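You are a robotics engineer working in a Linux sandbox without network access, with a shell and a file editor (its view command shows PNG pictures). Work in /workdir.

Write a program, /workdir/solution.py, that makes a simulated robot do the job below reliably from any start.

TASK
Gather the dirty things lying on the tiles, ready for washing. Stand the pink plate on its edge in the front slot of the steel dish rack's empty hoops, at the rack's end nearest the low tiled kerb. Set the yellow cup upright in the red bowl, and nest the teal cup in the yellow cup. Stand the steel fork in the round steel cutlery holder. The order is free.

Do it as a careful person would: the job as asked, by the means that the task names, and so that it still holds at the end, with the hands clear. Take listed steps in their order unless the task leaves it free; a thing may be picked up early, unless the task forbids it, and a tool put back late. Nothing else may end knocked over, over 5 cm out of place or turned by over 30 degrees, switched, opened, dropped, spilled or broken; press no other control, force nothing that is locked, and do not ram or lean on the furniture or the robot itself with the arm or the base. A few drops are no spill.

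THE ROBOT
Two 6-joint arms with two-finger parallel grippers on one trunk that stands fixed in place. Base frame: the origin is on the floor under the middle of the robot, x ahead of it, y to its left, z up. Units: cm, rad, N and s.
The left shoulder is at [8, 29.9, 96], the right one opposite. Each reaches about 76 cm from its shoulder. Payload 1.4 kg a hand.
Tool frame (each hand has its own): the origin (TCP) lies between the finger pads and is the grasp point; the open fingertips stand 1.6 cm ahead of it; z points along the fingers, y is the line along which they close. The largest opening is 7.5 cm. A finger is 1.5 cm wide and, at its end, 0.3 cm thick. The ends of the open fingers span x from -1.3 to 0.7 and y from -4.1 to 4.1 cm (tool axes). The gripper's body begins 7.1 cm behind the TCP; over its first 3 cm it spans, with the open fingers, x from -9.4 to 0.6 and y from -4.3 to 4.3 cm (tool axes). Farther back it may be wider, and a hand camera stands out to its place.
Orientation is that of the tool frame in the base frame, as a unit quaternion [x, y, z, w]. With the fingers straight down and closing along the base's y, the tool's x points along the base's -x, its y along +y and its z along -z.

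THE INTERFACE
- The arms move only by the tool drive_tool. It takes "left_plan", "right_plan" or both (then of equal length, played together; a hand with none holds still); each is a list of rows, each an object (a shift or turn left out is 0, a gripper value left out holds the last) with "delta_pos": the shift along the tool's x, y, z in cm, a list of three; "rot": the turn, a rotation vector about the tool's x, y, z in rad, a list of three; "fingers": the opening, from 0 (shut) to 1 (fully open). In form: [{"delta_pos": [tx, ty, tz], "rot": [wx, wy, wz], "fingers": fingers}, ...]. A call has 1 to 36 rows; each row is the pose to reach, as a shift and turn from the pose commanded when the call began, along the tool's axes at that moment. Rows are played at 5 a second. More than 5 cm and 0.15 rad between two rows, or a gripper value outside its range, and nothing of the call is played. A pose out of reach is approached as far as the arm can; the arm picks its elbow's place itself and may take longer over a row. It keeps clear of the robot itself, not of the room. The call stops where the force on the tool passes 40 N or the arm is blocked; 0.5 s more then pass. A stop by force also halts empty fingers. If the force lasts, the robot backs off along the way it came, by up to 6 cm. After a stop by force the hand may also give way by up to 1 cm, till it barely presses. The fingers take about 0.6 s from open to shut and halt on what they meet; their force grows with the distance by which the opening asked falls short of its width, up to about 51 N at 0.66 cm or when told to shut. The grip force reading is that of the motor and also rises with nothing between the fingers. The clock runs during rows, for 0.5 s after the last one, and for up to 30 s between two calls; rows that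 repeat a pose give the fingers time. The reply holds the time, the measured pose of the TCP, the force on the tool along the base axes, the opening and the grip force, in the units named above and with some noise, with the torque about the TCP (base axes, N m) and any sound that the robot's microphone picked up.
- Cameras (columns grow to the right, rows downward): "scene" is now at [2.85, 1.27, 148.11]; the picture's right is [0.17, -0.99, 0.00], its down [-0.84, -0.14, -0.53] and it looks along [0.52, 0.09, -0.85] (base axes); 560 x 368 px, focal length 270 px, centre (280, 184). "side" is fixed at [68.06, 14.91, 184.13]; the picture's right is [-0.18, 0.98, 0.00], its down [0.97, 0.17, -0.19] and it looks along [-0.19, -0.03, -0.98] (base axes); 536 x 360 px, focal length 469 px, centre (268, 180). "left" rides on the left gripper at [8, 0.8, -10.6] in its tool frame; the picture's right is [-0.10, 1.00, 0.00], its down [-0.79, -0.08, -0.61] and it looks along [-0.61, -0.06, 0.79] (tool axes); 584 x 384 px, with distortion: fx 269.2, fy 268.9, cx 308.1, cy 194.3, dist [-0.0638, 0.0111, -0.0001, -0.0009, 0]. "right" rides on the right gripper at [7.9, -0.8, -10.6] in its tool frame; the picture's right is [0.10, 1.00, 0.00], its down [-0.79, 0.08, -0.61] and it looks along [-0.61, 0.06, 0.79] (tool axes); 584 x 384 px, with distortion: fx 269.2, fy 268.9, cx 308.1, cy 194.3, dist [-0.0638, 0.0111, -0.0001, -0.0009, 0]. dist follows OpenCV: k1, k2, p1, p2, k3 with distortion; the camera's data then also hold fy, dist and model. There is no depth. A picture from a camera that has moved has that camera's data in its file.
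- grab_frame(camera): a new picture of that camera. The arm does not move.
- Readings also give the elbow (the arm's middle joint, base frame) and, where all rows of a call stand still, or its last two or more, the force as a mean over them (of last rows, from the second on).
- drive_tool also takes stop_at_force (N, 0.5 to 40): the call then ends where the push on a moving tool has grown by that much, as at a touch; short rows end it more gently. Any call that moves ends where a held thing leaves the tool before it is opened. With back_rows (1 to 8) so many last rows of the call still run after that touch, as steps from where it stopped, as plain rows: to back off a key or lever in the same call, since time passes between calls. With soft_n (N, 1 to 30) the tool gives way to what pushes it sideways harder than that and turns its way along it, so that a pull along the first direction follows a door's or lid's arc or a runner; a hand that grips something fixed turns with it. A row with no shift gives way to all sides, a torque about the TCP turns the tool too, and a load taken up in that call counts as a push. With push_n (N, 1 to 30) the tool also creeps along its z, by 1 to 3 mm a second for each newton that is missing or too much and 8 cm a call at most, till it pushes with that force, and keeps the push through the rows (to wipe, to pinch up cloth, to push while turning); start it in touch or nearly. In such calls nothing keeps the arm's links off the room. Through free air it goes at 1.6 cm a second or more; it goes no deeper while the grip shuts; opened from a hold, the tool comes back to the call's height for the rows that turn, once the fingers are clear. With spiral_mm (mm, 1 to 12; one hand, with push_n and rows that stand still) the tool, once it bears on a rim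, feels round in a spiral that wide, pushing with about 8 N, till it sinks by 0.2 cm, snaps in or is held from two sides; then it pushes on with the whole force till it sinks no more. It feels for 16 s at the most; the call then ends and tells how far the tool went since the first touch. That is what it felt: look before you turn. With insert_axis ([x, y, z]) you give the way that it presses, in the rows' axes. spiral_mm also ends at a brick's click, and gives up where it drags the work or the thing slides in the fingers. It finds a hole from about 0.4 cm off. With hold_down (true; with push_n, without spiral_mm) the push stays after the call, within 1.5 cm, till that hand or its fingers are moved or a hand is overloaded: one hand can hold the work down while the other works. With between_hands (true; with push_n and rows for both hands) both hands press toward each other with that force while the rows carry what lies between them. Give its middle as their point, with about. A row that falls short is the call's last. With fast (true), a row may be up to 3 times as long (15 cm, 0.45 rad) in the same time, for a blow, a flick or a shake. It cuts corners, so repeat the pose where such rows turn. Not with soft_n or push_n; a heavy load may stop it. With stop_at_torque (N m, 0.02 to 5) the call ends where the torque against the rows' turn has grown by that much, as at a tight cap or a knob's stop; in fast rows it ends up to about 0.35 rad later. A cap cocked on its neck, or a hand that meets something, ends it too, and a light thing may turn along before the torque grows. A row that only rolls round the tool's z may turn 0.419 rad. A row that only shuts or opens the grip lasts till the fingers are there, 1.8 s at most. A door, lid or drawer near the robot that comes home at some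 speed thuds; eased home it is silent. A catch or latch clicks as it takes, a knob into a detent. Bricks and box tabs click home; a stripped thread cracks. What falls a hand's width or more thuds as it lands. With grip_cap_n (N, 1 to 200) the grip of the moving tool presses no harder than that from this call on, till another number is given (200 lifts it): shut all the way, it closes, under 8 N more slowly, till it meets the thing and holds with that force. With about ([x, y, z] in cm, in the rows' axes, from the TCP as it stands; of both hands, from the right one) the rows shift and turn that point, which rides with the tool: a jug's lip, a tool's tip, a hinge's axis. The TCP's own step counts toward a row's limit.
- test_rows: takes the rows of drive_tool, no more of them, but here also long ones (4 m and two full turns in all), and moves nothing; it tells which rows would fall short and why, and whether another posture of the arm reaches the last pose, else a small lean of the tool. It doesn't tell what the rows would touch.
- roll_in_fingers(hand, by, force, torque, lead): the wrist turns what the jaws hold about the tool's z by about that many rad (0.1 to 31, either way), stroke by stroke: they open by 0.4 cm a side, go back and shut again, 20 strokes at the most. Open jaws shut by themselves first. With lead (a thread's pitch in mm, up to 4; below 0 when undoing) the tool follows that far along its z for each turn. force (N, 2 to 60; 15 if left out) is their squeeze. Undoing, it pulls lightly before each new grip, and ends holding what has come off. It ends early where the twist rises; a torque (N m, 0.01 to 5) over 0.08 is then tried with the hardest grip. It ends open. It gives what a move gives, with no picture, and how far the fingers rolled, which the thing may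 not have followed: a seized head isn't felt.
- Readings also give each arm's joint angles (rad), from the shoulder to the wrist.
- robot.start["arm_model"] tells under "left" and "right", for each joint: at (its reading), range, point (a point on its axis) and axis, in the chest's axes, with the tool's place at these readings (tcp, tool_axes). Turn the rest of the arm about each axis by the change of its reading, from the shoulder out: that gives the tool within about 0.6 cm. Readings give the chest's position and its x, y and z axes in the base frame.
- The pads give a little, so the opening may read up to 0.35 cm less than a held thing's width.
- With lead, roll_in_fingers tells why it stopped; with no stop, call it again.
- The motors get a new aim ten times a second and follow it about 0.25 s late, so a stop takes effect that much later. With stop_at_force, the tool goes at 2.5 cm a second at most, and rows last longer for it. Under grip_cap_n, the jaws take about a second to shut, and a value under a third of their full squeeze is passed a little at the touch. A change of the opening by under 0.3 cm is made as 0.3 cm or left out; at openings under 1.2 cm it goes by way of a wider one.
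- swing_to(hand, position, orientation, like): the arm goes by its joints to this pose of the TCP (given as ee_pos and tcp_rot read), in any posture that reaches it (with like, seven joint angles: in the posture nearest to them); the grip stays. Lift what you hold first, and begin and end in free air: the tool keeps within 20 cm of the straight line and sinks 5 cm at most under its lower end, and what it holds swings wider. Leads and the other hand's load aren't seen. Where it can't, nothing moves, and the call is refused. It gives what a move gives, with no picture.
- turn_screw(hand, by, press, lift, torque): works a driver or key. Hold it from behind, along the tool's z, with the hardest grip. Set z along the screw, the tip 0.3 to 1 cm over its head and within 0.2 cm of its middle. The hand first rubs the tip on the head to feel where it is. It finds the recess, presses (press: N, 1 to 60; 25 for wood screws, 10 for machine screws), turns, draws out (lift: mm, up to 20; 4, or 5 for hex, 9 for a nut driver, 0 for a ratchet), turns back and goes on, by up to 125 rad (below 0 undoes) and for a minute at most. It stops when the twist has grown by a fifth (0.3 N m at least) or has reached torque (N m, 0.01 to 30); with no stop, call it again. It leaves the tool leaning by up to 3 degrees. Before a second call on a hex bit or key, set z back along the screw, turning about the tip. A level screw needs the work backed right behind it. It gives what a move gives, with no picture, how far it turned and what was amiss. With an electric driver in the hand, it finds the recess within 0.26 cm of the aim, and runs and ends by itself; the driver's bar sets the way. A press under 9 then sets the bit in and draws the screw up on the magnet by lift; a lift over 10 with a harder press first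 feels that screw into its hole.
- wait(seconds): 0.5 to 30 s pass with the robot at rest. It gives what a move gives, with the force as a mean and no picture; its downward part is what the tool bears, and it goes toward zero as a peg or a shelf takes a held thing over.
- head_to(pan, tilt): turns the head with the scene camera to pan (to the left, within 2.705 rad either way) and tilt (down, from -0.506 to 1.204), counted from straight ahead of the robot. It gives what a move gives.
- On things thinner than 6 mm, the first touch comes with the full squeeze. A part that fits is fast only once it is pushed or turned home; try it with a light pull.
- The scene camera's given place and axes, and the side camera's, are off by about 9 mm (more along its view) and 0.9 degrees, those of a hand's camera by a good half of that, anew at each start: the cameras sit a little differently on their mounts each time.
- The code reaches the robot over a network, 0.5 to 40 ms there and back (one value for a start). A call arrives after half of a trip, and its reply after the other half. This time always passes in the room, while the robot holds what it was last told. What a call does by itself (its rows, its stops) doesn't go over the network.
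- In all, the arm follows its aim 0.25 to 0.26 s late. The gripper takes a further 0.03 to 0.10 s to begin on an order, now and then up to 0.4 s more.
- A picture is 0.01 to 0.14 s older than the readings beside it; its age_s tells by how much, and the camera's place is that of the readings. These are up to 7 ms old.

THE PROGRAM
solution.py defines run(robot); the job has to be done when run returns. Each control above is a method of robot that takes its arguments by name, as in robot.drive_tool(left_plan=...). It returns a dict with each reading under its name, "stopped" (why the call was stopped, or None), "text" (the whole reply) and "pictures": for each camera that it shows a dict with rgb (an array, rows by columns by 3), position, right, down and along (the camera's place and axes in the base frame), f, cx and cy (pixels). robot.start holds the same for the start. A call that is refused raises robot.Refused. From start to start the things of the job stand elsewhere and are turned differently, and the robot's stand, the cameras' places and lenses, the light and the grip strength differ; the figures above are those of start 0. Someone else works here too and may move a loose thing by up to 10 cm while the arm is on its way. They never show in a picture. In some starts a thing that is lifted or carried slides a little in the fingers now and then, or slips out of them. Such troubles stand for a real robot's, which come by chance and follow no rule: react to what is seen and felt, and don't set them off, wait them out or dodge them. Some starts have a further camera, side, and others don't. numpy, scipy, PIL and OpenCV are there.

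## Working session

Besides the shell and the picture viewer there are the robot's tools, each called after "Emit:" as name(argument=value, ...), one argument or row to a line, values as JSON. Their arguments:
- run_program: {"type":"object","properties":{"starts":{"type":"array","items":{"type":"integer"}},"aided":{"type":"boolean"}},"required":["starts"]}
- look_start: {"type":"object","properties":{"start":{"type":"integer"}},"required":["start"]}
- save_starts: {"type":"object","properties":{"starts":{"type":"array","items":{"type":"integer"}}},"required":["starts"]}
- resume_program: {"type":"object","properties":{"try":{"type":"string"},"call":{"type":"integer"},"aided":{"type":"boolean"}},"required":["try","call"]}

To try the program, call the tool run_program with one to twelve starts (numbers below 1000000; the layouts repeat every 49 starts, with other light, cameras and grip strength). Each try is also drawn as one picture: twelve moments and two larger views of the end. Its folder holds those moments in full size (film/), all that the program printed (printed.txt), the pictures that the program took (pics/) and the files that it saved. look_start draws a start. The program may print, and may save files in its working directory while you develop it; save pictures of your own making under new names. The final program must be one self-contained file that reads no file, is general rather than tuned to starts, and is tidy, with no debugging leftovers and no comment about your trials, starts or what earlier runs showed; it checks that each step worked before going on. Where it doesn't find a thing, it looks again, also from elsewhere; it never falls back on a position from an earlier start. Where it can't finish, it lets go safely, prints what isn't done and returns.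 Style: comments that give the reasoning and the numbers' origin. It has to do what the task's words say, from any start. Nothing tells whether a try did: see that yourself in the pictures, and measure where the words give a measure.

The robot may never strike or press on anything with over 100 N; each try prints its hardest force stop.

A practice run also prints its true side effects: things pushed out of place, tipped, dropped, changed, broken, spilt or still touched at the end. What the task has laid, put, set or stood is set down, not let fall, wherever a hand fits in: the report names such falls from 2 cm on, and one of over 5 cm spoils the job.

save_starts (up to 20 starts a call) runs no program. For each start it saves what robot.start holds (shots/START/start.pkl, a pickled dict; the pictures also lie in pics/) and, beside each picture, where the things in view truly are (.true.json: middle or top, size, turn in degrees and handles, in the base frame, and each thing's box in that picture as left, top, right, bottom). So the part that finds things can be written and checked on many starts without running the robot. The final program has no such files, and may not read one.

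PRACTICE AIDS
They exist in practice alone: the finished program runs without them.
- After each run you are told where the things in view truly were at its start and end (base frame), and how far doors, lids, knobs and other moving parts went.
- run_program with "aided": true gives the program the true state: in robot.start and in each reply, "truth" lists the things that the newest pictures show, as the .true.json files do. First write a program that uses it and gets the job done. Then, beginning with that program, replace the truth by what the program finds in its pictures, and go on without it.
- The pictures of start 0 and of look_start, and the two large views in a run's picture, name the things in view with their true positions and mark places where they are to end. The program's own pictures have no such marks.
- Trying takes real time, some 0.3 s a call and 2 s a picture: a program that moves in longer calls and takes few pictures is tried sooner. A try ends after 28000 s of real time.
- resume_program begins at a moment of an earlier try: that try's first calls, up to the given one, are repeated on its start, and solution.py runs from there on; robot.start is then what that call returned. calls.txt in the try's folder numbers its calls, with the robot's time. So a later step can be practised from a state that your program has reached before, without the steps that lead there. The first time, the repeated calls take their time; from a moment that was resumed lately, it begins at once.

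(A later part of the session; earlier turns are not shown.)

```bash
cd /workdir && cat src/p5_arm.py
```

```text
# --------------------------------------------------------------------------------------------
# An arm: where it truly is, and how it gets elsewhere
# --------------------------------------------------------------------------------------------
# The readings are off by an offset at each joint (most at the wrist), by a shift of the arm's
# foot, by a small turn of the hand camera about the fingertips and by the shoulder's sag under
# the outstretched arm. Their usual sizes, from comparing hand pictures with readings:
ARM_ERRORS = np.r_[np.array([0.9, 0.9, 0.9, 2.7, 2.2, 2.7]) * DEG, 1.2, 1.0, 0.6, [0.3 * DEG] * 3, 0.6 * DEG]
USUAL_SAG = 1.4 * DEG
PICTURE_NOISE = np.diag([0.12] * 3 + [0.3 * DEG] * 3) ** 2     # what those errors leave unexplained
LEAST_SLACK = 0.07                             # the robot itself keeps 0.05 rad off the joints' ends


def true_joints(q, errors):
    outreach = math.sin(q[1]) + 0.6 * math.sin(q[1] + q[2] - FOREARM_KINK) - 0.9   # the shoulder's load
    return q + errors[:6] + (0, (USUAL_SAG + errors[12]) * outreach, 0, 0, 0, 0)


class Arm:
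    def __init__(self, place, name):
        self.place, self.name, self.side = place, name, 1 if name == "left" else -1
        self.errors, self.doubt = np.zeros(len(ARM_ERRORS)), np.diag(ARM_ERRORS ** 2)
        self.thing, self.held = None, None     # what the hand holds, and its pose in the tool frame
        self.shyness = 0.0                     # further distance to keep from the robot's body
        self.boxed_in = False                  # whether it found no way the last time
        view = View(place.reading["pictures"][name])
        self.stated_eye = inverse(forward(self.side, self.q)) @ view.pose
        self.eye = fit_hand_camera(view.at(self.stated_eye), self.gap)

    @property
    def q(self):
        return np.delete(self.place.reading[self.name + "_joint angles"], 2)   # the third is fixed

    @property
    def gap(self):
        return self.place.reading[self.name + "_finger_gap"]

    @property
    def gripping(self):
        """Empty fingers shut to nothing, and fingers that have come loose press with nothing."""
        return self.gap > 0.15 and self.place.reading[self.name + "_grasp_force"] > 5

    def tool(self, q=None, errors=None):
        """The tool's true pose in the room at the joint readings q."""
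        q, errors = self.q if q is None else q, self.errors if errors is None else errors
        return self.place.base @ shift(*errors[6:9]) @ forward(self.side, true_joints(q, errors))

    def posture(self, tool):
        """The joint readings at which the tool truly has this pose; None if out of reach."""
        q = backward(self.side, inverse(self.place.base @ shift(*self.errors[6:9])) @ tool)
        return None if q is None else 2 * q - true_joints(q, self.errors)

    def camera(self, q):
        """The hand camera's pose, how it changes with the errors, and its covariance."""
        def pose(errors):
            return self.tool(q, errors) @ twist(np.r_[0, 0, 0, errors[9:12]]) @ self.eye

        back = inverse(pose(self.errors))
        slope = jacobian(lambda errors: untwist(back @ pose(errors)), self.errors)
        return inverse(back), slope, slope @ self.doubt @ slope.T + PICTURE_NOISE

    def look(self):
        """Takes a hand picture. Its tile joints place it, and correct the arm's errors as well."""
        view = View(self.place.robot.grab_frame(camera=self.name)["pictures"][self.name])
        q = backward(self.side, view.pose @ inverse(self.stated_eye))
        pose, slope, prior = self.camera(self.q if q is None else q)
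        view = view.at(pose)
        # Joints are only found within 3 cm, so try several starts while the wrist is still unsure.
        variances, ways = np.linalg.eigh(prior[3:, 3:])
        spans = [(0, -1.5, 1.5) if variance > DEG ** 2 else (0,) for variance in variances]
        spread = prior[:, 3:] @ ways / np.sqrt(variances)
        fits = [register(view, prior, spread @ span) for span in itertools.product(*spans)]
        x, posterior, agreeing = max(fits, key=lambda fit: fit[2])
        if agreeing >= 4 and x @ np.linalg.solve(prior, x) < 40:
            gain = self.doubt @ slope.T @ np.linalg.inv(prior)       # a Kalman filter's update
            self.errors = self.errors + gain @ x
            self.doubt = self.doubt - gain @ (prior - posterior) @ gain.T
            view = view.at(view.pose @ twist(x))
        view.grey[hand_mask(view, view.pose @ inverse(self.eye), self.gap)] = np.nan
        return view

    def unsureness(self, q, after=None):
        """Standard deviation (cm) of the fingertips' place at q, now or after a look from a posture."""
        doubt = self.doubt
        if after is not None:
            _, slope, prior = self.camera(after)
            doubt = doubt - doubt @ slope.T @ np.linalg.solve(prior + PICTURE_NOISE, slope @ doubt)
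        slope = jacobian(lambda errors: self.tool(q, errors)[:3, 3], self.errors)
        return math.sqrt(np.trace(slope @ doubt @ slope.T))

    # ---- free space ----

    def hand(self, gap=None, loaded=True):
        """The spheres of the hand and its load, in the tool frame."""
        hand = hand_spheres(self.gap if gap is None else gap)
        if self.thing and loaded:
            return np.vstack([hand, carry_spheres(self.held, self.thing.spheres)])
        return hand

    def spheres(self, q=None, hand=None):
        """The hand's spheres and the links' spheres, in the room."""
        foot = self.place.base @ shift(*self.errors[6:9])
        *frames, tool = links(self.side, true_joints(self.q if q is None else q, self.errors))
        return (carry_spheres(foot @ tool, self.hand() if hand is None else hand),
                np.vstack([carry_spheres(foot @ f, s) for f, s in zip(frames, LINK_SPHERES)]))

    def own_room(self, q, hand):
        """How much nearer the robot lets the hand come to its body; it goes by the readings.

        It keeps 1.9 cm, of which the large spheres already hold a part.
        """
        gaps = box_gaps(carry_spheres(forward(self.side, q), hand), OWN_BOXES).min(1)
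        return (gaps - np.where(hand[:, 3] < 2, 1.9, 0.7)).min() - self.shyness

    def gaps(self, q, obstacles, gap=None, working=False):
        """The distance to each obstacle. At work the load is left out and the tips may touch the tiles."""
        boxes, cylinders, others = obstacles
        local = self.hand(gap, loaded=not working)
        hand, arm = self.spheres(q, local)
        both = np.vstack([hand, arm + (0, 0, 0, 0.7)])      # the looks place the hand better than the links
        to_boxes = box_gaps(both, boxes)
        fingers_to_tiles = to_boxes[:2 * len(FINGER_SPHERES), 0]
        fingers_to_tiles[fingers_to_tiles > -0.3] += 3 * working
        to_itself = sphere_gaps(hand, arm[:4]).min() + 2    # the arm's own shape is known better
        return np.hstack([to_boxes.min(0), cylinder_gaps(both, cylinders).min(0),
                          sphere_gaps(both, others).min(), self.own_room(q, local), to_itself])

    def clearance(self, q, obstacles, gap=None, working=False):
        return self.gaps(q, obstacles, gap, working).min()

    def may_glide(self, goal, obstacles, margin):
        """Whether a pose close by is in reach and, within the margin, no nearer to any obstacle."""
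        q = self.posture(goal)
        return slack(q) > 0.05 and np.all(self.gaps(q, obstacles) > np.minimum(self.gaps(self.q, obstacles), margin))

    def steps(self, start, end, length=3.2):
        """Postures after start up to end, turning all joints evenly; a row allows 5 cm, 0.15 rad."""
        count = 1
        while True:
            path = [start + (end - start) * k / count for k in range(count + 1)]
            poses = [forward(self.side, q) for q in path]
            worst = max(max(d / length, a / (0.035 * length))
                        for d, a in map(apart, poses, poses[1:]))
            if worst <= 1:
                return path[1:]
            count = max(count + 1, math.ceil(count * worst))

    def route(self, start, end, obstacles, gap, lead=0):
        """The shortest free way between two postures on a map of others; None if there is none.

        For lead cm from a tight start, the way need not gain any room.
        """
        ends = [(self.tool(q)[:3, 3], self.gaps(q, obstacles, gap)) for q in (start, end)]
        ends = [(point, np.minimum(gaps, max(gaps[gaps > 0].min(), 0.7))) for point, gaps in ends]

        def free(q):
            # 2.5 cm covers the soft arm's lag. Near a tighter start or end less has to do, but an
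            # obstacle's generous outline that is already entered there must be left more steeply.
            at = self.tool(q)[:3, 3]
            needed = [room - 0.2 + np.where(room < -1, 0.3, 0.15) * max(0, math.dist(at, point) - spared)
                      for (point, room), spared in zip(ends, (lead, 0))]
            return np.all(self.gaps(q, obstacles, gap) > np.minimum(2.5, np.minimum(*needed)))

        if all(map(free, self.steps(start, end))):
            return self.steps(start, end)
        line = [start + (end - start) * k for k in (0, 0.25, 0.5, 0.75, 1)]
        stops = [self.posture(shift(z=up) @ self.tool(q)) for q in line for up in (2, 4, 7, 11, 16, 22)]
        stops += [self.posture(self.tool(q) @ shift(z=-back)) for q in (start, end) for back in (3, 7)]
        stops += [self.posture(shift(*aside) @ self.tool(start)) for aside in circle(9, 0 if lead else 2, 24)]
        random = np.random.default_rng(0)
        stops += [q + random.normal(size=6) * width for q in line for width in np.linspace(0.08, 0.7, 90)]
        stops = np.array([start, end] + [q for q in stops if slack(q) > LEAST_SLACK and free(q)])
        places = np.column_stack([[self.tool(q)[:3, 3] for q in stops], 15 * stops])
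        lengths = np.linalg.norm(places[:, None] - places, axis=2) + 1
        legs = {}                              # only the legs of a shortest way get checked
        while len(legs) < 1500:
            total, before = dijkstra(lengths, indices=0, return_predecessors=True)
            if total[1] == math.inf:
                break
            path, b = [], 1
            while b:
                a = before[b]
                if (a, b) not in legs:
                    leg = self.steps(stops[a], stops[b])
                    legs[a, b] = leg if all(map(free, leg[len(leg) // 2:] + leg[:len(leg) // 2])) else None
                if legs[a, b] is None:
                    lengths[a, b] = lengths[b, a] = math.inf
                    break
                path, b = legs[a, b] + path, a
            else:
                return path
        return None

    # ---- moving ----

    def drive(self, rows, **options):
        robot = self.place.robot
        try:
            self.place.reading = robot.drive_tool(**{self.name + "_plan": rows}, **options)
        except robot.Refused as refusal:
            raise Trouble(f"a move of the {self.name} arm was refused: {refusal}") from refusal

    def play(self, path, gap=None, **options):
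        """Drives through postures. Rows count from the last command, which is near the reading."""
        while path:
            here = inverse(forward(self.side, self.q))
            rows = []
            for q in path[:36]:
                six = untwist(here @ forward(self.side, q))
                if rows and np.linalg.norm(six[3:]) > 2.8:           # a rotation vector flips at pi
                    break
                rows.append({"delta_pos": six[:3].tolist(), "rot": six[3:].tolist()})
                if gap is not None:
                    rows[-1]["fingers"] = gap / FULL_GAP
            end, path = path[len(rows) - 1], path[len(rows):]
            self.drive(rows, **options)
            if "meet the robot's body" in self.place.reading["text"] and apart(self.tool(), self.tool(end))[0] > 1:
                self.shyness += 0.4
                raise Trouble(f"the {self.name} arm is held off the robot's own body")
            if self.place.reading["stopped"]:
                raise Trouble(f"the {self.name} arm was stopped: {self.place.reading['stopped']}")
            if path:
                path = self.steps(self.q, path[0]) + path[1:]

    def fingers(self, gap, **options):
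        self.drive([{"fingers": gap / FULL_GAP}] * 2, **options)

    def travel(self, goal, gap=None):
        """Goes through free space to a posture."""
        if goal is None:
            raise Trouble(f"the {self.name} arm cannot reach")
        trip = self.q, goal, self.place.obstacles(self), max(self.gap, gap or 0)
        path = self.route(*trip)
        if path is None and self.thing:        # a load under the robot's shelf has to be drawn out level
            path = self.route(*trip, lead=9)
        self.boxed_in = path is None
        if self.boxed_in:
            raise Trouble(f"the {self.name} arm has no free way")
        self.play(path, gap)
        if apart(self.tool(), self.tool(goal))[0] > 4.5:             # sag and friction make up to 3 cm
            raise Trouble(f"the {self.name} arm has caught on something")

    def glide(self, goal, step=1.2, within=None):
        """Moves the tool straight to a pose.

        With within (cm) it goes on till the joints' friction is made up for, which is for free
        air only. Without, it is one move, and a touch at mid reach presses with 6 N for each cm too far.
        """
        for _ in range(4):
            distance, angle = apart(self.tool(), goal)
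            count = max(1, math.ceil(max(distance / step, angle / (0.04 * step))))
            path = [self.posture(pose) for pose in between(self.tool(), goal, count)]
            if any(q is None for q in path):
                raise Trouble(f"the {self.name} arm cannot reach")
            self.play(path)
            distance, angle = apart(self.tool(), goal)
            if within is None or max(distance, 8 * angle) < within:
                return

    def lower(self, goal, press=0.3):
        """Comes down to a pose in which something rests; returns how far above it that ended."""
        # The arm gives way with the square of its lever, so a folded one comes slower and aims less deep.
        give = min(1, math.dist(forward(self.side, self.q)[:2, 3], (6, 30 * self.side)) / 45) ** 2
        for _ in range(2):
            self.glide(shift(z=-press * give) @ goal, step=0.4 + 0.4 * give)
            above = self.tool()[2, 3] - goal[2, 3]
            # The joints' friction holds back 1.6 cm at most, and shows as less than 8 N upward.
            if not 0.3 < above < 1.6 or self.place.reading[self.name + "_force"][2] > 8:
                break
        return above

    def rise(self):
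        """The open fingers may begin astride the pot's rim; straight up is the sure way off it."""
        obstacles, goal = self.place.obstacles(self), shift(z=6) @ self.tool()
        if self.clearance(self.q, obstacles) < 4:
            self.boxed_in = not self.may_glide(goal, obstacles, 2.5)
            if not self.boxed_in:
                self.glide(goal)

    def back_out(self):
        """Draws the open fingers straight back, clear of what they were around."""
        obstacles = self.place.obstacles(self, ignore=self.place.things)
        for goal in self.tool() @ shift(z=-6), self.tool() @ shift(z=-4), shift(z=5) @ self.tool():
            if self.may_glide(goal, obstacles, 0):
                self.glide(goal, within=0.8)
                return
```

```bash
cd /workdir && cat src/p6_job.py
```

```text
# --------------------------------------------------------------------------------------------
# Knowing the place: where the things are, where they belong, and from where to see them
# --------------------------------------------------------------------------------------------
WORK_MIDDLE = np.array([-35.0, -12.0, TILES])
YELLOW_SEAT, TEAL_SEAT = 76.0, 80.5            # the bowl's floor; the taper stops a cup 4.5 cm higher
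UNKNOWN_THINGS = (COUNTER_EDGE, -10, -52, 24, 0, HOLDER_TOP + 0.5)   # all of them fit under this box
LOOKOUTS = [(-48, -22), (-48, 8), (-28, 5), (-30, -30), (-48, -40), (-36, -12)]   # cover the tiles


def pointing(heading, pitch, roll=0.0):
    """A tool orientation: fingers down, raised by pitch toward the heading, then rolled."""
    return turn(2, heading) @ turn(1, -pitch) @ FINGERS_DOWN @ turn(2, roll)


def in_slot(x, lean, up=0.0, spin=0.0):
    """The plate on edge, hollow side to the front and leaning that way; spin turns it in itself.

    Its rim rests at x on the two rails, 7.9 cm to each side and thus 7.2 cm below its middle.
    """
    return (shift(x, -0.3, RAIL_TOP - 0.1 + up) @ turn(1, -lean) @ shift(z=7.2)
            @ turn(1, -math.pi / 2) @ shift(z=-3.3) @ turn(2, spin))


class Workplace:
    def __init__(self, robot):
        self.robot, self.reading = robot, robot.start
        self.base = None                       # the robot's base in the room frame
        self.plate = Round("pink plate", PLATE_RINGS, (-55, -10), 0.24, PLATE_SPHERES)
        self.bowl = Round("red bowl", BOWL_RINGS, (-10, 22), 0.45)
        self.yellow = Round("yellow cup", CUP_RINGS, (26, 65), 0.42, CUP_SPHERES)
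        self.teal = Round("teal cup", CUP_RINGS, (160, 205), 0.28, CUP_SPHERES)
        self.holder = Round("cutlery holder", HOLDER_RINGS)
        self.fork = Thing("fork", FORK_POINTS, FORK_SPHERES)
        self.dishes = [self.bowl, self.teal, self.yellow, self.plate]
        self.things = [*self.dishes, self.holder, self.fork]
        self.placed = set()                    # the things last seen where they belong
        self.doubtful = set()                  # those that may have fallen over
        self.fork_may_stand = False            # from when it is let go until it is seen on the tiles
        self.searching = True                  # while so, something unseen may be anywhere
        self.last_overview = None              # the head's picture from before the last step
        self.arms = [Arm(self, "left"), Arm(self, "right")]

    def other(self, arm):
        return self.arms[arm is self.arms[0]]

    def obstacles(self, arm, ignore=(), hollow=()):
        """Boxes, cylinders and spheres to keep clear of; the hand may reach into hollow things."""
        boxes = np.vstack([FIXED_BOXES, UNKNOWN_THINGS]) if self.searching else FIXED_BOXES
        cylinders, spheres = list(FIXED_CYLINDERS), [PAN_HANDLE, *self.other(arm).spheres()]
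        for thing in self.things:
            if thing.pose is None or thing in ignore or thing is arm.thing:
                continue
            points = carry(thing.pose, thing.points)
            if thing is self.holder and self.fork_may_stand:
                cylinders.append((*thing.pose[:2, 3], 9, 94))        # the handle may lean any way
            elif thing is self.fork:
                spheres.append(carry_spheres(thing.pose, thing.spheres))
            elif thing in hollow:
                spheres.append(np.column_stack([points, np.full(len(points), 0.2)]))
            else:
                middle = (points.min(0) + points.max(0))[:2] / 2
                cylinders.append((*middle, np.linalg.norm(points[:, :2] - middle, axis=1).max(),
                                  points[:, 2].max()))
        return boxes, np.array(cylinders), np.vstack(spheres)

    # ---- the head camera ----

    def set_base(self, view, camera):
        """Takes the stand from a head picture; the counter is level, so only its turn counts."""
        stand = camera @ inverse(view.pose)
        x, y, _ = carry(inverse(stand), WORK_MIDDLE)
        self.base = shift(*WORK_MIDDLE[:2]) @ turn(2, math.atan2(stand[1, 0], stand[0, 0])) @ shift(-x, -y)
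        self.scene_correction = inverse(self.base @ view.pose) @ camera

    def find_room(self):
        view = View(self.reading["pictures"]["scene"])
        pan = self.reading["head pan, tilt"][0]
        for aside in (0, 0.5, -0.5, None):
            camera, match = locate_room(view)
            if match > 0.12:                   # 0.15 with half of the hoops hidden, 0.3 with all
                self.set_base(view, camera)
                x, y, z = carry(inverse(self.base), WORK_MIDDLE + (8, 0, 0)) - (0, 0, 148)
                self.robot.head_to(pan=math.atan2(y, x), tilt=min(1.2, math.atan2(-z, math.hypot(x, y))))
                return
            if aside is not None:
                self.robot.head_to(pan=pan + aside, tilt=0.8)
                view = View(self.robot.grab_frame(camera="scene")["pictures"]["scene"])
        raise Trouble("the dish rack is not in sight")

    def overview(self):
        view = View(self.robot.grab_frame(camera="scene")["pictures"]["scene"])
        view = view.at(self.base @ view.pose @ self.scene_correction)
        x, _, agreeing = register(view, np.diag([0.4] * 3 + [0.4 * DEG] * 3) ** 2)
        return view.at(view.pose @ twist(x)) if agreeing >= 8 else view

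    # ---- the hand cameras ----

    def park(self, arm):
        """Folds an arm that is over the tiles out to its own side, as far as the room allows."""
        hand, _ = arm.spheres()
        if hand[:, 1].max() < -44 or hand[:, 1].min() > 40:
            return
        obstacles = self.obstacles(arm)
        postures = [np.array([-yaw * DEG, lean, 1.65 - lean, 1.45, math.pi / 2, 0])
                    for yaw in range(70, -21, -10) for lean in (-0.1, -0.3)]
        for goal in sorted(postures, key=lambda q: -min(arm.clearance(q, obstacles), 5))[:3]:
            try:
                if np.abs(arm.q - goal).max() > 0.1:
                    arm.travel(goal)
                return
            except Trouble as trouble:
                print(f"parking: {trouble}")

    def viewpoints(self, arm, target):
        """Free postures from which the hand camera sees the target past the fingers, with costs."""
        obstacles, found = self.obstacles(arm), []
        x, y, _ = target - carry(self.base, (6, 30 * arm.side, 0))
        sight = arm.eye[:3, :3] @ unit((0, -0.3, 1))         # the picture's free upper half
        for distance, pitch, swing, roll in itertools.product(
                (28, 34, 42), (-15, 0, 15, 30, 45), (0, -35, 35), (0, -70, 70)):
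            pose = (shift(*target) @ pointing(math.atan2(y, x) + swing * DEG, pitch * DEG, roll * DEG)
                    @ shift(*-(arm.eye[:3, 3] + distance * sight)))
            q = arm.posture(pose)
            if slack(q) > 0.15 and arm.clearance(q, obstacles) > 4.5:
                slant = math.acos(-(pose[:3, :3] @ sight)[2])
                line = np.linspace((*target, 0), (*(pose @ arm.eye)[:3, 3], 4), 15)
                hidden = box_gaps(carry_spheres(inverse(self.base), line), OWN_BOXES).min() < 0
                found.append((distance / 10 + 3 * slant + abs(swing) / 50 + abs(roll) / 80 + 3 * hidden, q))
        return sorted(found, key=lambda f: f[0])

    def calibrate(self, arm, poses):
        """Shows the tile joints to the hand camera until the fingertips' place in these poses is known."""
        postures = [arm.posture(pose) for pose in poses]
        for target in ((-36, -12), (-32, -6), (-40, -22), (-36, -12), (-42, -6)):
            worst = max(postures, key=arm.unsureness)
            if arm.unsureness(worst) < 0.28:
                return
            choices = self.viewpoints(arm, np.array([*target, TILES]))[:40]
            if choices:
                arm.travel(min(choices, key=lambda c: arm.unsureness(worst, after=c[1]) + c[0] / 60)[1])
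                arm.look()
        if max(map(arm.unsureness, postures)) > 0.7:
            raise Trouble(f"the {arm.name} hand camera finds no tile joints")

    def look_at(self, spot, earlier=()):
        """A picture of a spot by an empty hand, 30 degrees off the earlier ones; None if none gets there."""
        target = np.array([*spot, TILES + 3])

        def cost(choice):
            cost, arm, q = choice
            sight = unit((arm.tool(q) @ arm.eye)[:3, 3] - target)
            return cost + sum(12 * max(0, sight @ unit(view.pose[:3, 3] - target) - 0.85) for view in earlier)

        choices = [(cost + 10 * arm.boxed_in, arm, q) for arm in self.arms if arm.thing is None
                   for cost, q in self.viewpoints(arm, target)]
        for _, arm, q in sorted(choices, key=cost)[:3]:
            try:
                if self.other(arm).thing is None:
                    self.park(self.other(arm))
                self.calibrate(arm, [arm.tool(q)])
                arm.travel(q)
                return arm.look()
            except Trouble as trouble:
                print(f"looking: {trouble}")
        return None

    # ---- finding the things ----

    def goal(self, thing):
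        """Where a round thing belongs, if it has such a place."""
        if thing is self.plate:
            return in_slot(-0.5, 0)
        if thing is not self.bowl and self.bowl.pose is not None:
            return shift(*self.bowl.pose[:2, 3], YELLOW_SEAT if thing is self.yellow else TEAL_SEAT)
        return None

    def in_place(self, thing, pose):
        """Whether this pose is the thing's goal. The plate may lean by 20 degrees on a hoop."""
        goal = self.goal(thing)
        if goal is None or pose is None:
            return False
        off = np.abs(carry(pose, thing.middle) - carry(goal, thing.middle))
        tilt = math.acos(min(1, pose[:3, 2] @ goal[:3, 2]))
        return np.all(off < (2.8, 2.8, 2.2)) and tilt < (32 if thing is self.plate else 14) * DEG

    def holder_clue(self, views):
        return max((search_holder(view, self.dishes) for view in views), key=lambda fit: fit[1])

    def fork_clue(self, views):
        """Where the stained tines suggest the fork, and how strongly; views that agree add up."""
        last = FORK_RESTS[0] if self.fork.pose is None else way_up(self.fork.pose)
        best = (None, 0.0)
        for rest, likelihood in zip(FORK_RESTS, FORK_ODDS) if len(views) > 1 else [(last, 1)]:
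            fits = [fit for fit in (search_fork(view, self.things[:-1], rest) for view in views) if fit[1] > 0]
            for pose, _ in sorted(fits, key=lambda fit: -fit[1]):
                support = sum(score for other, score in fits if np.all(np.less(apart(pose, other), (2, 0.15))))
                if likelihood * support > best[1]:
                    best = (pose, likelihood * support)
        return best

    def see_fork(self, views):
        """Only the edges in a hand picture tell which way up a fork lies that may have fallen."""
        pose, support = self.fork_clue(views)
        if pose is None or len(views) == 1:
            return pose if support > FORK_CLUE and self.fork not in self.doubtful else None
        choices = [(likelihood, [fit_fork(view, pose, rest) for view in views[1:]])
                   for rest, likelihood in zip(FORK_RESTS, FORK_ODDS)]
        _, fits = max(choices, key=lambda choice: sum((choice[0] * score) ** 4 for _, score in choice[1]))
        close, score = max(fits, key=lambda fit: fit[1])
        if score > (0.33 if support > FORK_CLUE else 0.42):
            return close
        return pose if support > FORK_CLUE and len(views) > 3 else None

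    def see(self, views, thing):
        """The thing's pose if the views show it clearly enough, else None."""
        if thing is self.holder:
            pose, score = self.holder_clue(views)
            return pose if score > 0.26 else None                    # it scores 0.3 or more, others 0.2
        if thing is self.fork:
            return self.see_fork(views)
        goal = self.goal(thing)
        if thing is self.yellow and self.teal in self.placed:
            return goal                        # mostly hidden, but nothing else holds the teal cup there
        # One outline fits a standing thing as well as a lying or a raised one, so one view will
        # only do for a thing that is untouched or still where it was.
        at_goal, was_there = LOOSE if thing is self.plate else SLIDING / 2, self.in_place(thing, thing.pose)
        if thing.pose is not None and thing not in self.doubtful:
            start, spread = (goal, at_goal) if was_there else (thing.pose, SLIDING / 2)
            for view in views:
                pose, share = fit_outline([view], thing, start, spread)
                if share > 0.5 and self.in_place(thing, pose) == was_there:
                    return pose
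        spots = colour_spots(views, thing)
        fits = [best_fit(views, thing, [shift(*spot, TILES) for spot in spots], SLIDING)]
        if len(views) == 1:
            return fits[0][0] if thing.pose is None and thing not in self.doubtful and fits[0][1] > 0.45 else None
        if goal is not None:
            fits.append(fit_outline(views, thing, goal, at_goal))
        if thing.pose is not None or thing in self.doubtful:
            pose, share = best_fit(views, thing, tumbled(views, thing), LOOSE)
            if pose is not None:               # with more freedom it always fits a little better
                fits += [(pose, share / 1.15), fit_outline(views, thing, settled(thing, pose), SLIDING)]
        pose, share = max(fits, key=lambda fit: fit[1])
        return pose if share > (1.05 if thing in self.doubtful else 0.6) else None

    def hints(self, views, thing):
        """Spots where something like the thing shows, too faintly to be sure."""
        if thing is self.fork:
            pose, support = self.fork_clue(views)
            return [carry(pose, fork_points(3.0))[:2]] if support > FORK_CLUE / 2 else []
        if thing is self.holder:
            pose, score = self.holder_clue(views)
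            return [pose[:2, 3]] if score > 0.18 else []
        return colour_spots(views, thing)

    def search(self, views, thing):
        """Adds hand pictures until a thing is seen: where it seems to show, where it was, all over."""
        pose = self.see(views[:1], thing)
        if pose is None and len(views) > 1:
            pose = self.see(views, thing)
        spots, looks = ([] if thing.pose is None else [thing.pose[:2, 3]]) + LOOKOUTS, 0
        while pose is None and spots:
            hints = self.hints(views, thing) if looks % 4 < 3 else []
            view, looks = self.look_at(hints[0] if hints else spots.pop(0), views), looks + 1
            if view is not None:
                views.append(view)
                pose = self.see(views, thing)
        return pose

    def fork_stands(self, views):
        """Whether the fork was let go inside the holder, and does not lie on the tiles now.

        Steel may not show against steel; where its handle does, that outweighs a faint clue on the tiles.
        """
        fork, holder = self.fork.pose, self.holder.pose
        if fork is None or holder is None or math.dist(fork[:3, 3], (*holder[:2, 3], HOLDER_TOP - 2)) > 6:
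            return False
        views += filter(None, [self.look_at(holder[:2, 3], views)])
        return self.fork_clue(views)[1] < FORK_CLUE * (1 + new_handle(self.last_overview, views[0], holder))

    def survey(self):
        """Finds all things anew: with the head, and what that leaves open with the hands."""
        self.searching = True
        for arm in self.arms:
            self.park(arm)
        views = [self.overview()]
        for thing in self.things:
            if thing is self.fork and (thing in self.placed or self.fork_stands(views)):
                self.placed.add(thing)
                continue
            thing.pose = self.search(views, thing)
            if thing.pose is None:
                self.doubtful.add(thing)
            else:
                self.doubtful.discard(thing)
            self.placed.discard(thing)
            if thing in self.dishes and self.in_place(thing, thing.pose):
                self.placed.add(thing)
        self.fork_may_stand &= self.fork.pose is None or self.fork in self.placed
        for arm in self.arms:
            self.park(arm)
        self.searching, self.last_overview = False, views[0]
```

```bash
cd /workdir && sed -n 1,320p src/p7_steps.py
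```

```text
# --------------------------------------------------------------------------------------------
# Grips, and the ways into the things' places
# --------------------------------------------------------------------------------------------
# Squeeze in N: half of the full one for thin things, less around a hollow cup that would give,
# and no cap for the plate, which is held far from its middle.
PINCH, CLASP, FULL_SQUEEZE = 25, 12, 200
OVER_HOLDER = HOLDER_TOP - HOLDER_FLOOR + 2.9  # raised by this, the fork clears the holder's rim


class Grip:
    """Tool poses in a thing's frame: to look at it from, to start the last bit from, to hold it."""

    def __init__(self, hover, near, hold, opening, force, widths, held=None, cost=0.0, rise=5.0):
        self.hover, self.near, self.hold = hover, near, hold
        self.opening, self.force = opening, force
        self.widths = widths                   # the least and the largest opening of a good hold
        self.held = inverse(hold) if held is None else held      # the thing's pose in the shut hand
        self.cost = cost                       # added to the effort of a less secure grip
        self.rise = rise                       # how far the thing is first lifted straight up


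def cup_grip(azimuth, sense, pitch, lean=0.0):
    """A pinch of the wall's top 2.4 cm; the cup is too wide to be taken from outside.

    A hand that leans outward gets at a cup under something. It bites deeper and leans about the
    bite's middle, so that both fingers touch together and tip the cup up instead of shoving it.
    """
    bite = 2.4 + 2.5 * lean
    wall, hand = turn(2, azimuth) @ shift(3.5, 0, 8 - bite / 2), pointing(sense * math.pi / 2, pitch)
    hover, near, hold = (wall @ turn(1, lean) @ shift(z=up + 1.6 - bite / 2) @ hand
                         for up in (5.5 + lean, 3.2 + lean, 0))
    held = inverse(wall @ shift(z=1.6 - bite / 2) @ hand)
    return Grip(hover, near, hold, 4 + 2 * lean, PINCH, (0.15, 1.1 + lean), held, 2 * lean, 5 - 5 * lean)


def cup_clasp(azimuth, slant, facing):
    """Around a fallen cup 2.2 cm from its foot, where it is 6 cm wide.

    The hand slants toward the foot, and with facing above 0 its camera is on the mouth's side.
    """
    hold = (shift(z=2.2) @ turn(2, azimuth) @ turn(1, -math.pi / 2 - slant)
            @ pointing(0, 0, math.pi if facing > 0 else 0))
    return Grip(hold @ shift(z=-8), hold @ shift(z=-5), hold, FULL_GAP, CLASP, (4.8, 7.0))


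def plate_grip(azimuth, roll):
    """A bite along the wall, which slopes by 27 degrees. Only one 4 cm deep keeps the plate's angle."""
    rim = shift(10.7, 0, 3.2) @ pointing(math.pi, (90 - 27) * DEG) @ shift(x=-0.3) @ turn(2, roll) @ shift(z=-1.6)
    poses = shift(z=2.5) @ rim @ shift(z=-3), rim @ shift(z=-1.2), rim @ shift(z=4)
    held = inverse(poses[2])                   # in hand, the plate's x points to the bite
    return Grip(*turn(2, azimuth) @ poses, 3.0, FULL_SQUEEZE, (0.5, 1.5), held)


def fork_spread(tool):
    """How wide the part of the fork is that comes between the fingers, which are 47 degree wedges."""
    x, y, z = carry(inverse(tool), FORK_POINTS).T
    return 2 * np.abs(y[(x < 1) & (z < 2.7 + 1.07 * x)]).max()


def fork_grip(rest, x, facing, tilt, skew=0.0):
    """A pinch at x along a fork that rests this way, the camera toward the tines or away (facing).

    Both fingertips touch the tiles, since the flat handle rolls out of a pinch that leans sideways.
    Fingers that come down askew turn the fork straight as they shut.
    """
    back, spine, ahead = carry(rest, fork_points(x + np.array([-0.7, 0, 0.7])))
    station = (inverse(rest) @ shift(*spine[:2], 0.2)
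               @ turn(2, math.atan2(*(ahead - back)[1::-1]) + (0 if facing > 0 else math.pi)))
    hand = pointing(0, tilt, math.pi) @ shift(z=-1.5)
    place = station @ turn(2, skew)
    # The hand camera sees what is less than 6 cm to its side of the fingers.
    unseen = carry(inverse(place @ shift(z=7) @ hand), fork_points(9.0 * facing))[0] - 6
    hover = place @ shift(max(0, unseen) / math.cos(tilt), 0, 7) @ hand
    # It holds best in a deep bite near its centre of gravity, with nothing wider between the fingers.
    edges = carry(rest, fork_points(x, (-1, 1)))
    bite, wider = edges[:, 2].max(), fork_spread(station @ hand) - abs(edges[1, 1] - edges[0, 1])
    opening = fork_spread(place @ hand) + 2.2
    cost = (1.1 / min(bite, 1.1)) ** 2 - 1 + (x / 8) ** 2 + max(0, wider) + (skew / 0.7) ** 2
    return Grip(hover, place @ shift(z=2.6) @ hand, place @ hand, opening, PINCH, (0.12, 2.9),
                inverse(station @ hand), cost if bite > 0.5 and opening <= FULL_GAP else math.inf)


def slot_way(lean, spin):
    """The plate's poses from above the hoops down to the rails, a good cm clear of both hoops.

    The piled dishes lean to within 6 mm of its place and slump when pushed, so it comes down a
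    little to the other side and lets the rails centre it.
    """
    x = 0.5 + 0.06 * (lean / DEG - 35)
    return [shift(y=1.3 if up else 0.8) @ in_slot(x - 0.26 * up, lean, up, spin) for up in (11.5, 7, 2.5, 0)]


def in_holder(held, end, azimuth, lean):
    """The tool in the holder's frame, with that end of the fork (1: tines) on the floor.

    The fork leans away from the hand, about 2.5 cm from the wall at its foot and at the rim.
    """
    foot, neck = carry(held, fork_points(np.array([9.7, -1.5]) * end))
    pitch = math.atan2(*(foot - neck)[::2]) - lean
    return (turn(2, azimuth) @ shift(-2.2, 0, HOLDER_FLOOR - TILES) @ pointing(0, pitch) @ shift(*-foot))


# --------------------------------------------------------------------------------------------
# The job
# --------------------------------------------------------------------------------------------
# An effort is 0.6 with ample room and reach, and 3 with half a cm of room. Taking and placing
# together may cost this much before a thing is rather brought to a better spot first:
AWKWARD = 4.5


def least(options):
    """The option, a tuple that begins with its effort, that takes the least."""
    return min(options, key=lambda option: option[0], default=(math.inf,))


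def easiest(options, thing):
    effort, *best = least(options)
    if effort == math.inf:
        raise Trouble(f"no arm can take the {thing.name} and bring it to its place")
    return best


class Job(Workplace):
    def __init__(self, robot):
        super().__init__(robot)
        self.tried = []                        # (arm, tool pose) of each grip that was begun
        self.origin = None                     # the tool's pose where the thing in hand was taken

    # ---- choosing ----

    def effort(self, arm, poses, obstacles, gap):
        """Grows as poses come close to the arm's limits or to obstacles; infinite beyond them."""
        postures = list(itertools.takewhile(lambda q: slack(q) > LEAST_SLACK, map(arm.posture, poses)))
        if len(postures) < len(poses):
            return math.inf
        reach = min(map(slack, postures)) - LEAST_SLACK
        room = min(arm.clearance(q, obstacles, gap, working=True) for q in postures)
        return 0.1 / min(reach, 0.5) + 1.5 / min(room, 4) if room > 0.3 else math.inf

    def taking(self, arm, pose, grip, obstacles):
        """The effort of a grip on a thing at this pose; one like a grip that went wrong counts for more."""
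        hold = pose @ grip.hold
        if slack(arm.posture(hold)) <= LEAST_SLACK:
            return math.inf
        again = sum(other is arm and np.all(np.less(apart(old, hold), (4, 0.6))) for other, old in self.tried)
        poses = [pose @ grip.hover, pose @ grip.near, hold, shift(z=grip.rise) @ hold]
        return self.effort(arm, poses, obstacles, grip.opening) + grip.cost + 0.4 * again + 2 * arm.boxed_in

    def laying(self, arm, down, obstacles, gap):
        """The effort of coming down to a tool pose and drawing back from it."""
        return self.effort(arm, [down, shift(z=4) @ down, down @ shift(z=-6)], obstacles, gap)

    def room_around(self, thing, pose):
        """How far each part of a thing at this pose stays from other things and from the counter's edge."""
        spheres = carry_spheres(pose, thing.spheres)
        boxes, cylinders, others = self.obstacles(self.arms[0], (thing,))
        return np.hstack([spheres[:, :1] - COUNTER_EDGE - 1, box_gaps(spheres, boxes[1:]),
                          cylinder_gaps(spheres, cylinders), sphere_gaps(spheres, others)]).min(1)

    def has_room(self, thing, pose):
        return self.room_around(thing, pose).min() > 2

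    def can_slide(self, thing, poses):
        """Whether a thing passes through these poses without coming up against anything."""
        needed = np.minimum(self.room_around(thing, thing.pose) - 0.4, 0.6)
        return all(np.all(self.room_around(thing, pose) > needed) for pose in poses)

    def strokes(self, thing, tips):
        """Efforts of drawing the tips of shut fingers through these points, with each arm and slant."""
        for arm in self.arms:
            obstacles = self.obstacles(arm, (thing,))
            for heading, (pitch, roll) in itertools.product(range(0, 360, 20), ((0, 0), (15, 0), (25, 90), (25, -90))):
                way = [shift(*tip) @ pointing(heading * DEG, pitch * DEG, roll * DEG) @ shift(z=-1.6) for tip in tips]
                poses = [way[0] @ shift(z=-7), *way, way[-1] @ shift(z=-6)]
                yield self.effort(arm, poses, obstacles, 0) + pitch / 50, arm, poses

    # ---- taking and letting go ----

    def refit(self, view, thing):
        """Places a thing as the hand camera sees it, so that what is left of the arm's error cancels."""
        if thing is self.fork:
            pose, score = fit_fork(view, thing.pose, way_up(thing.pose))
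            seen = score > 0.27
        else:
            pose, share = fit_outline([view], thing, thing.pose, np.array([1.5, 1.5, 0.4, 0, 0, 0.2]))
            seen = share > 0.25
        if not seen or np.any(np.greater(apart(pose, thing.pose), (2.5, 0.3))):
            raise Trouble(f"the {thing.name} is not where it was")
        thing.pose = pose

    def reach_for(self, arm, thing, grip):
        self.tried.append((arm, thing.pose @ grip.hold))
        arm.travel(arm.posture(thing.pose @ grip.hover), gap=grip.opening)
        self.refit(arm.look(), thing)
        arm.glide(thing.pose @ grip.near, within=0.25)

    def close(self, arm, grip):
        arm.fingers(0, grip_cap_n=grip.force)
        return grip.widths[0] < arm.gap < grip.widths[1]

    def lift(self, arm, thing, grip):
        self.origin = arm.tool()
        arm.thing, arm.held = thing, grip.held
        arm.glide(shift(z=grip.rise) @ self.origin)
        self.check_hand(arm)

    def check_hand(self, arm):
        if not arm.gripping:
            raise Trouble(f"the {arm.thing.name} has slipped from the fingers")

    def look_in_hand(self, arm):
        """Measures how the round thing in hand sits now; it may have slid."""
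        self.check_hand(arm)
        view = arm.look()
        pose = arm.tool() @ arm.held
        for _ in range(12):                    # a fit stays near its start, most of all for a plate seen edge on
            pose, share = fit_outline([view], arm.thing, pose, LOOSE)
        if share < 0.3:
            raise Trouble(f"the {arm.thing.name} does not sit in the fingers as it should")
        held = inverse(arm.tool()) @ pose
        arm.held = held @ turn(2, -untwist(inverse(arm.held) @ held)[5])     # an outline shows no spin
        return view

    def let_go(self, arm, opening):
        if arm.thing:
            arm.thing.pose = arm.tool() @ arm.held
            self.fork_may_stand |= arm.thing is self.fork
        arm.fingers(opening)
        arm.thing = None

    def lay_down(self, arm, down, opening):
        arm.travel(arm.posture(shift(z=4) @ down))
        arm.lower(down)
        self.let_go(arm, opening)
        arm.back_out()

    def slide(self, thing, ways):
        """Pushes a thing over the tiles in the best of these ways: (effort left, new pose, fingertips' points)."""
        best = least((later + effort, arm, poses, goal) for later, goal, tips in sorted(ways, key=lambda w: w[0])[:16]
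                     for effort, arm, poses in self.strokes(thing, tips))
        if best[0] == math.inf:
            return False
        arm, (hover, *stroke), goal = easiest([best], thing)
        self.calibrate(arm, stroke[:1])
        arm.travel(arm.posture(hover), gap=0)
        for left in (3.5, 1.5):
            view = arm.look()
            if thing is self.plate:            # a stroke that misses the fork does no harm
                self.refit(view, thing)
            arm.glide(stroke[0] @ shift(z=-left), within=0.3)
        for pose in stroke:
            arm.glide(pose, step=0.8)
        thing.pose = goal
        return True

    def recover(self):
        """After trouble: sets what is still in hand down where it was taken, and gets the fingers clear."""
        for arm in self.arms:
            for _ in range(3):
                try:
                    opening = min(FULL_GAP, arm.gap + 2.5)
                    if arm.thing and arm.gripping:
                        if slack(arm.posture(shift(z=5) @ arm.tool())) > 0.05:
                            arm.glide(shift(z=5) @ arm.tool(), within=1.5)
                        self.lay_down(arm, self.origin, opening)
                    elif arm.thing or arm.gap < 2.5 or arm.gripping:
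                        self.let_go(arm, opening)
                    if arm.clearance(arm.q, self.obstacles(arm)) < 2.5:
                        arm.back_out()
                    break
                except Trouble as trouble:
                    print(f"clearing up: {trouble}")

    # ---- the steps ----

    def cup_options(self, cup, pose, puts):
        """Efforts of pinching the cup at this pose and setting it in, with the container's options given."""
        obstacles = {arm: self.obstacles(arm, (cup,), hollow=self.dishes) for arm in self.arms}
        for effort, arm, grips, put in puts:
            for grip in grips:
                yield effort + self.taking(arm, pose, grip, obstacles[arm]), arm, grip, put

    def cup_spots(self, cup, puts, limit, obstacles):
        """Poses in which a cup can be left on the tiles, each with the effort that then remains.

        Let go at a tilt of under 33 degrees, it rights itself; from more it settles on its side.
        """
        raising = [cup_clasp(0, -50 * DEG, 1)] + [cup_grip(math.pi, sense, 20 * DEG) for sense in (1, -1)]
        for spot in [carry(cup.pose, cup.middle)[:2], *itertools.product(range(-50, -25, 6), range(-36, 19, 6))]:
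            standing = on_tiles(cup, spot, 0, 0)
            later = least(self.cup_options(cup, standing, puts))[0] if self.has_room(cup, standing) else math.inf
            for tilt, yaw in itertools.product((0, 15, 80, 110), range(0, 360, 45)):
                pose = on_tiles(cup, spot, yaw * DEG, tilt * DEG)
                if later < limit and self.has_room(cup, pose):
                    rest = settled(cup, pose)
                    more = 0 if tilt < 45 else 2 + min(
                        self.taking(arm, rest, grip, obstacles[arm]) for arm in self.arms for grip in raising)
                    yield later + more + 2 * apart(pose, rest)[1] + apart(pose, cup.pose)[0] / 40, pose

    def move_cup(self, cup, puts, limit):
        """Stands a fallen or hemmed-in cup where it takes less effort than the limit, or lays it better."""
        obstacles = {arm: self.obstacles(arm, (cup,), hollow=self.dishes) for arm in self.arms}
        azimuths = np.arange(0, 360, 15) * DEG
        kinds = [[cup_grip(a, sense, pitch * DEG, lean * DEG) for a in azimuths] for sense in (1, -1)
                 for pitch in (10, 30, 42) for lean in ((0, 18, 32, 42) if cup.pose[2, 2] > 0.95 else (0,))]
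        # Slanted toward the mouth, the jaws' slide would meet the rim unless it is on the foot's side.
        kinds += [[cup_clasp(a, slant * DEG, facing) for a in azimuths] for facing in (1, -1)
                  for slant in (-55, -45, -35, -15, 0, 15, 30, 45, 60) if slant >= 0 or facing > 0]
        takes = [least((self.taking(arm, cup.pose, grip, obstacles[arm]), arm, grip, grips[0]) for grip in grips)
                 for arm in self.arms for grips in kinds]
        best = (math.inf,)
        for (effort, arm, grip, put), (later, pose) in itertools.product(
                takes, self.cup_spots(cup, puts, limit, obstacles)):
            if effort + later < best[0]:
                down = pose @ inverse(put.held)
                laying = self.laying(arm, down, obstacles[arm], grip.opening)
                best = least([best, (effort + laying + later, arm, grip, down)])
        if best[0] == math.inf:
```

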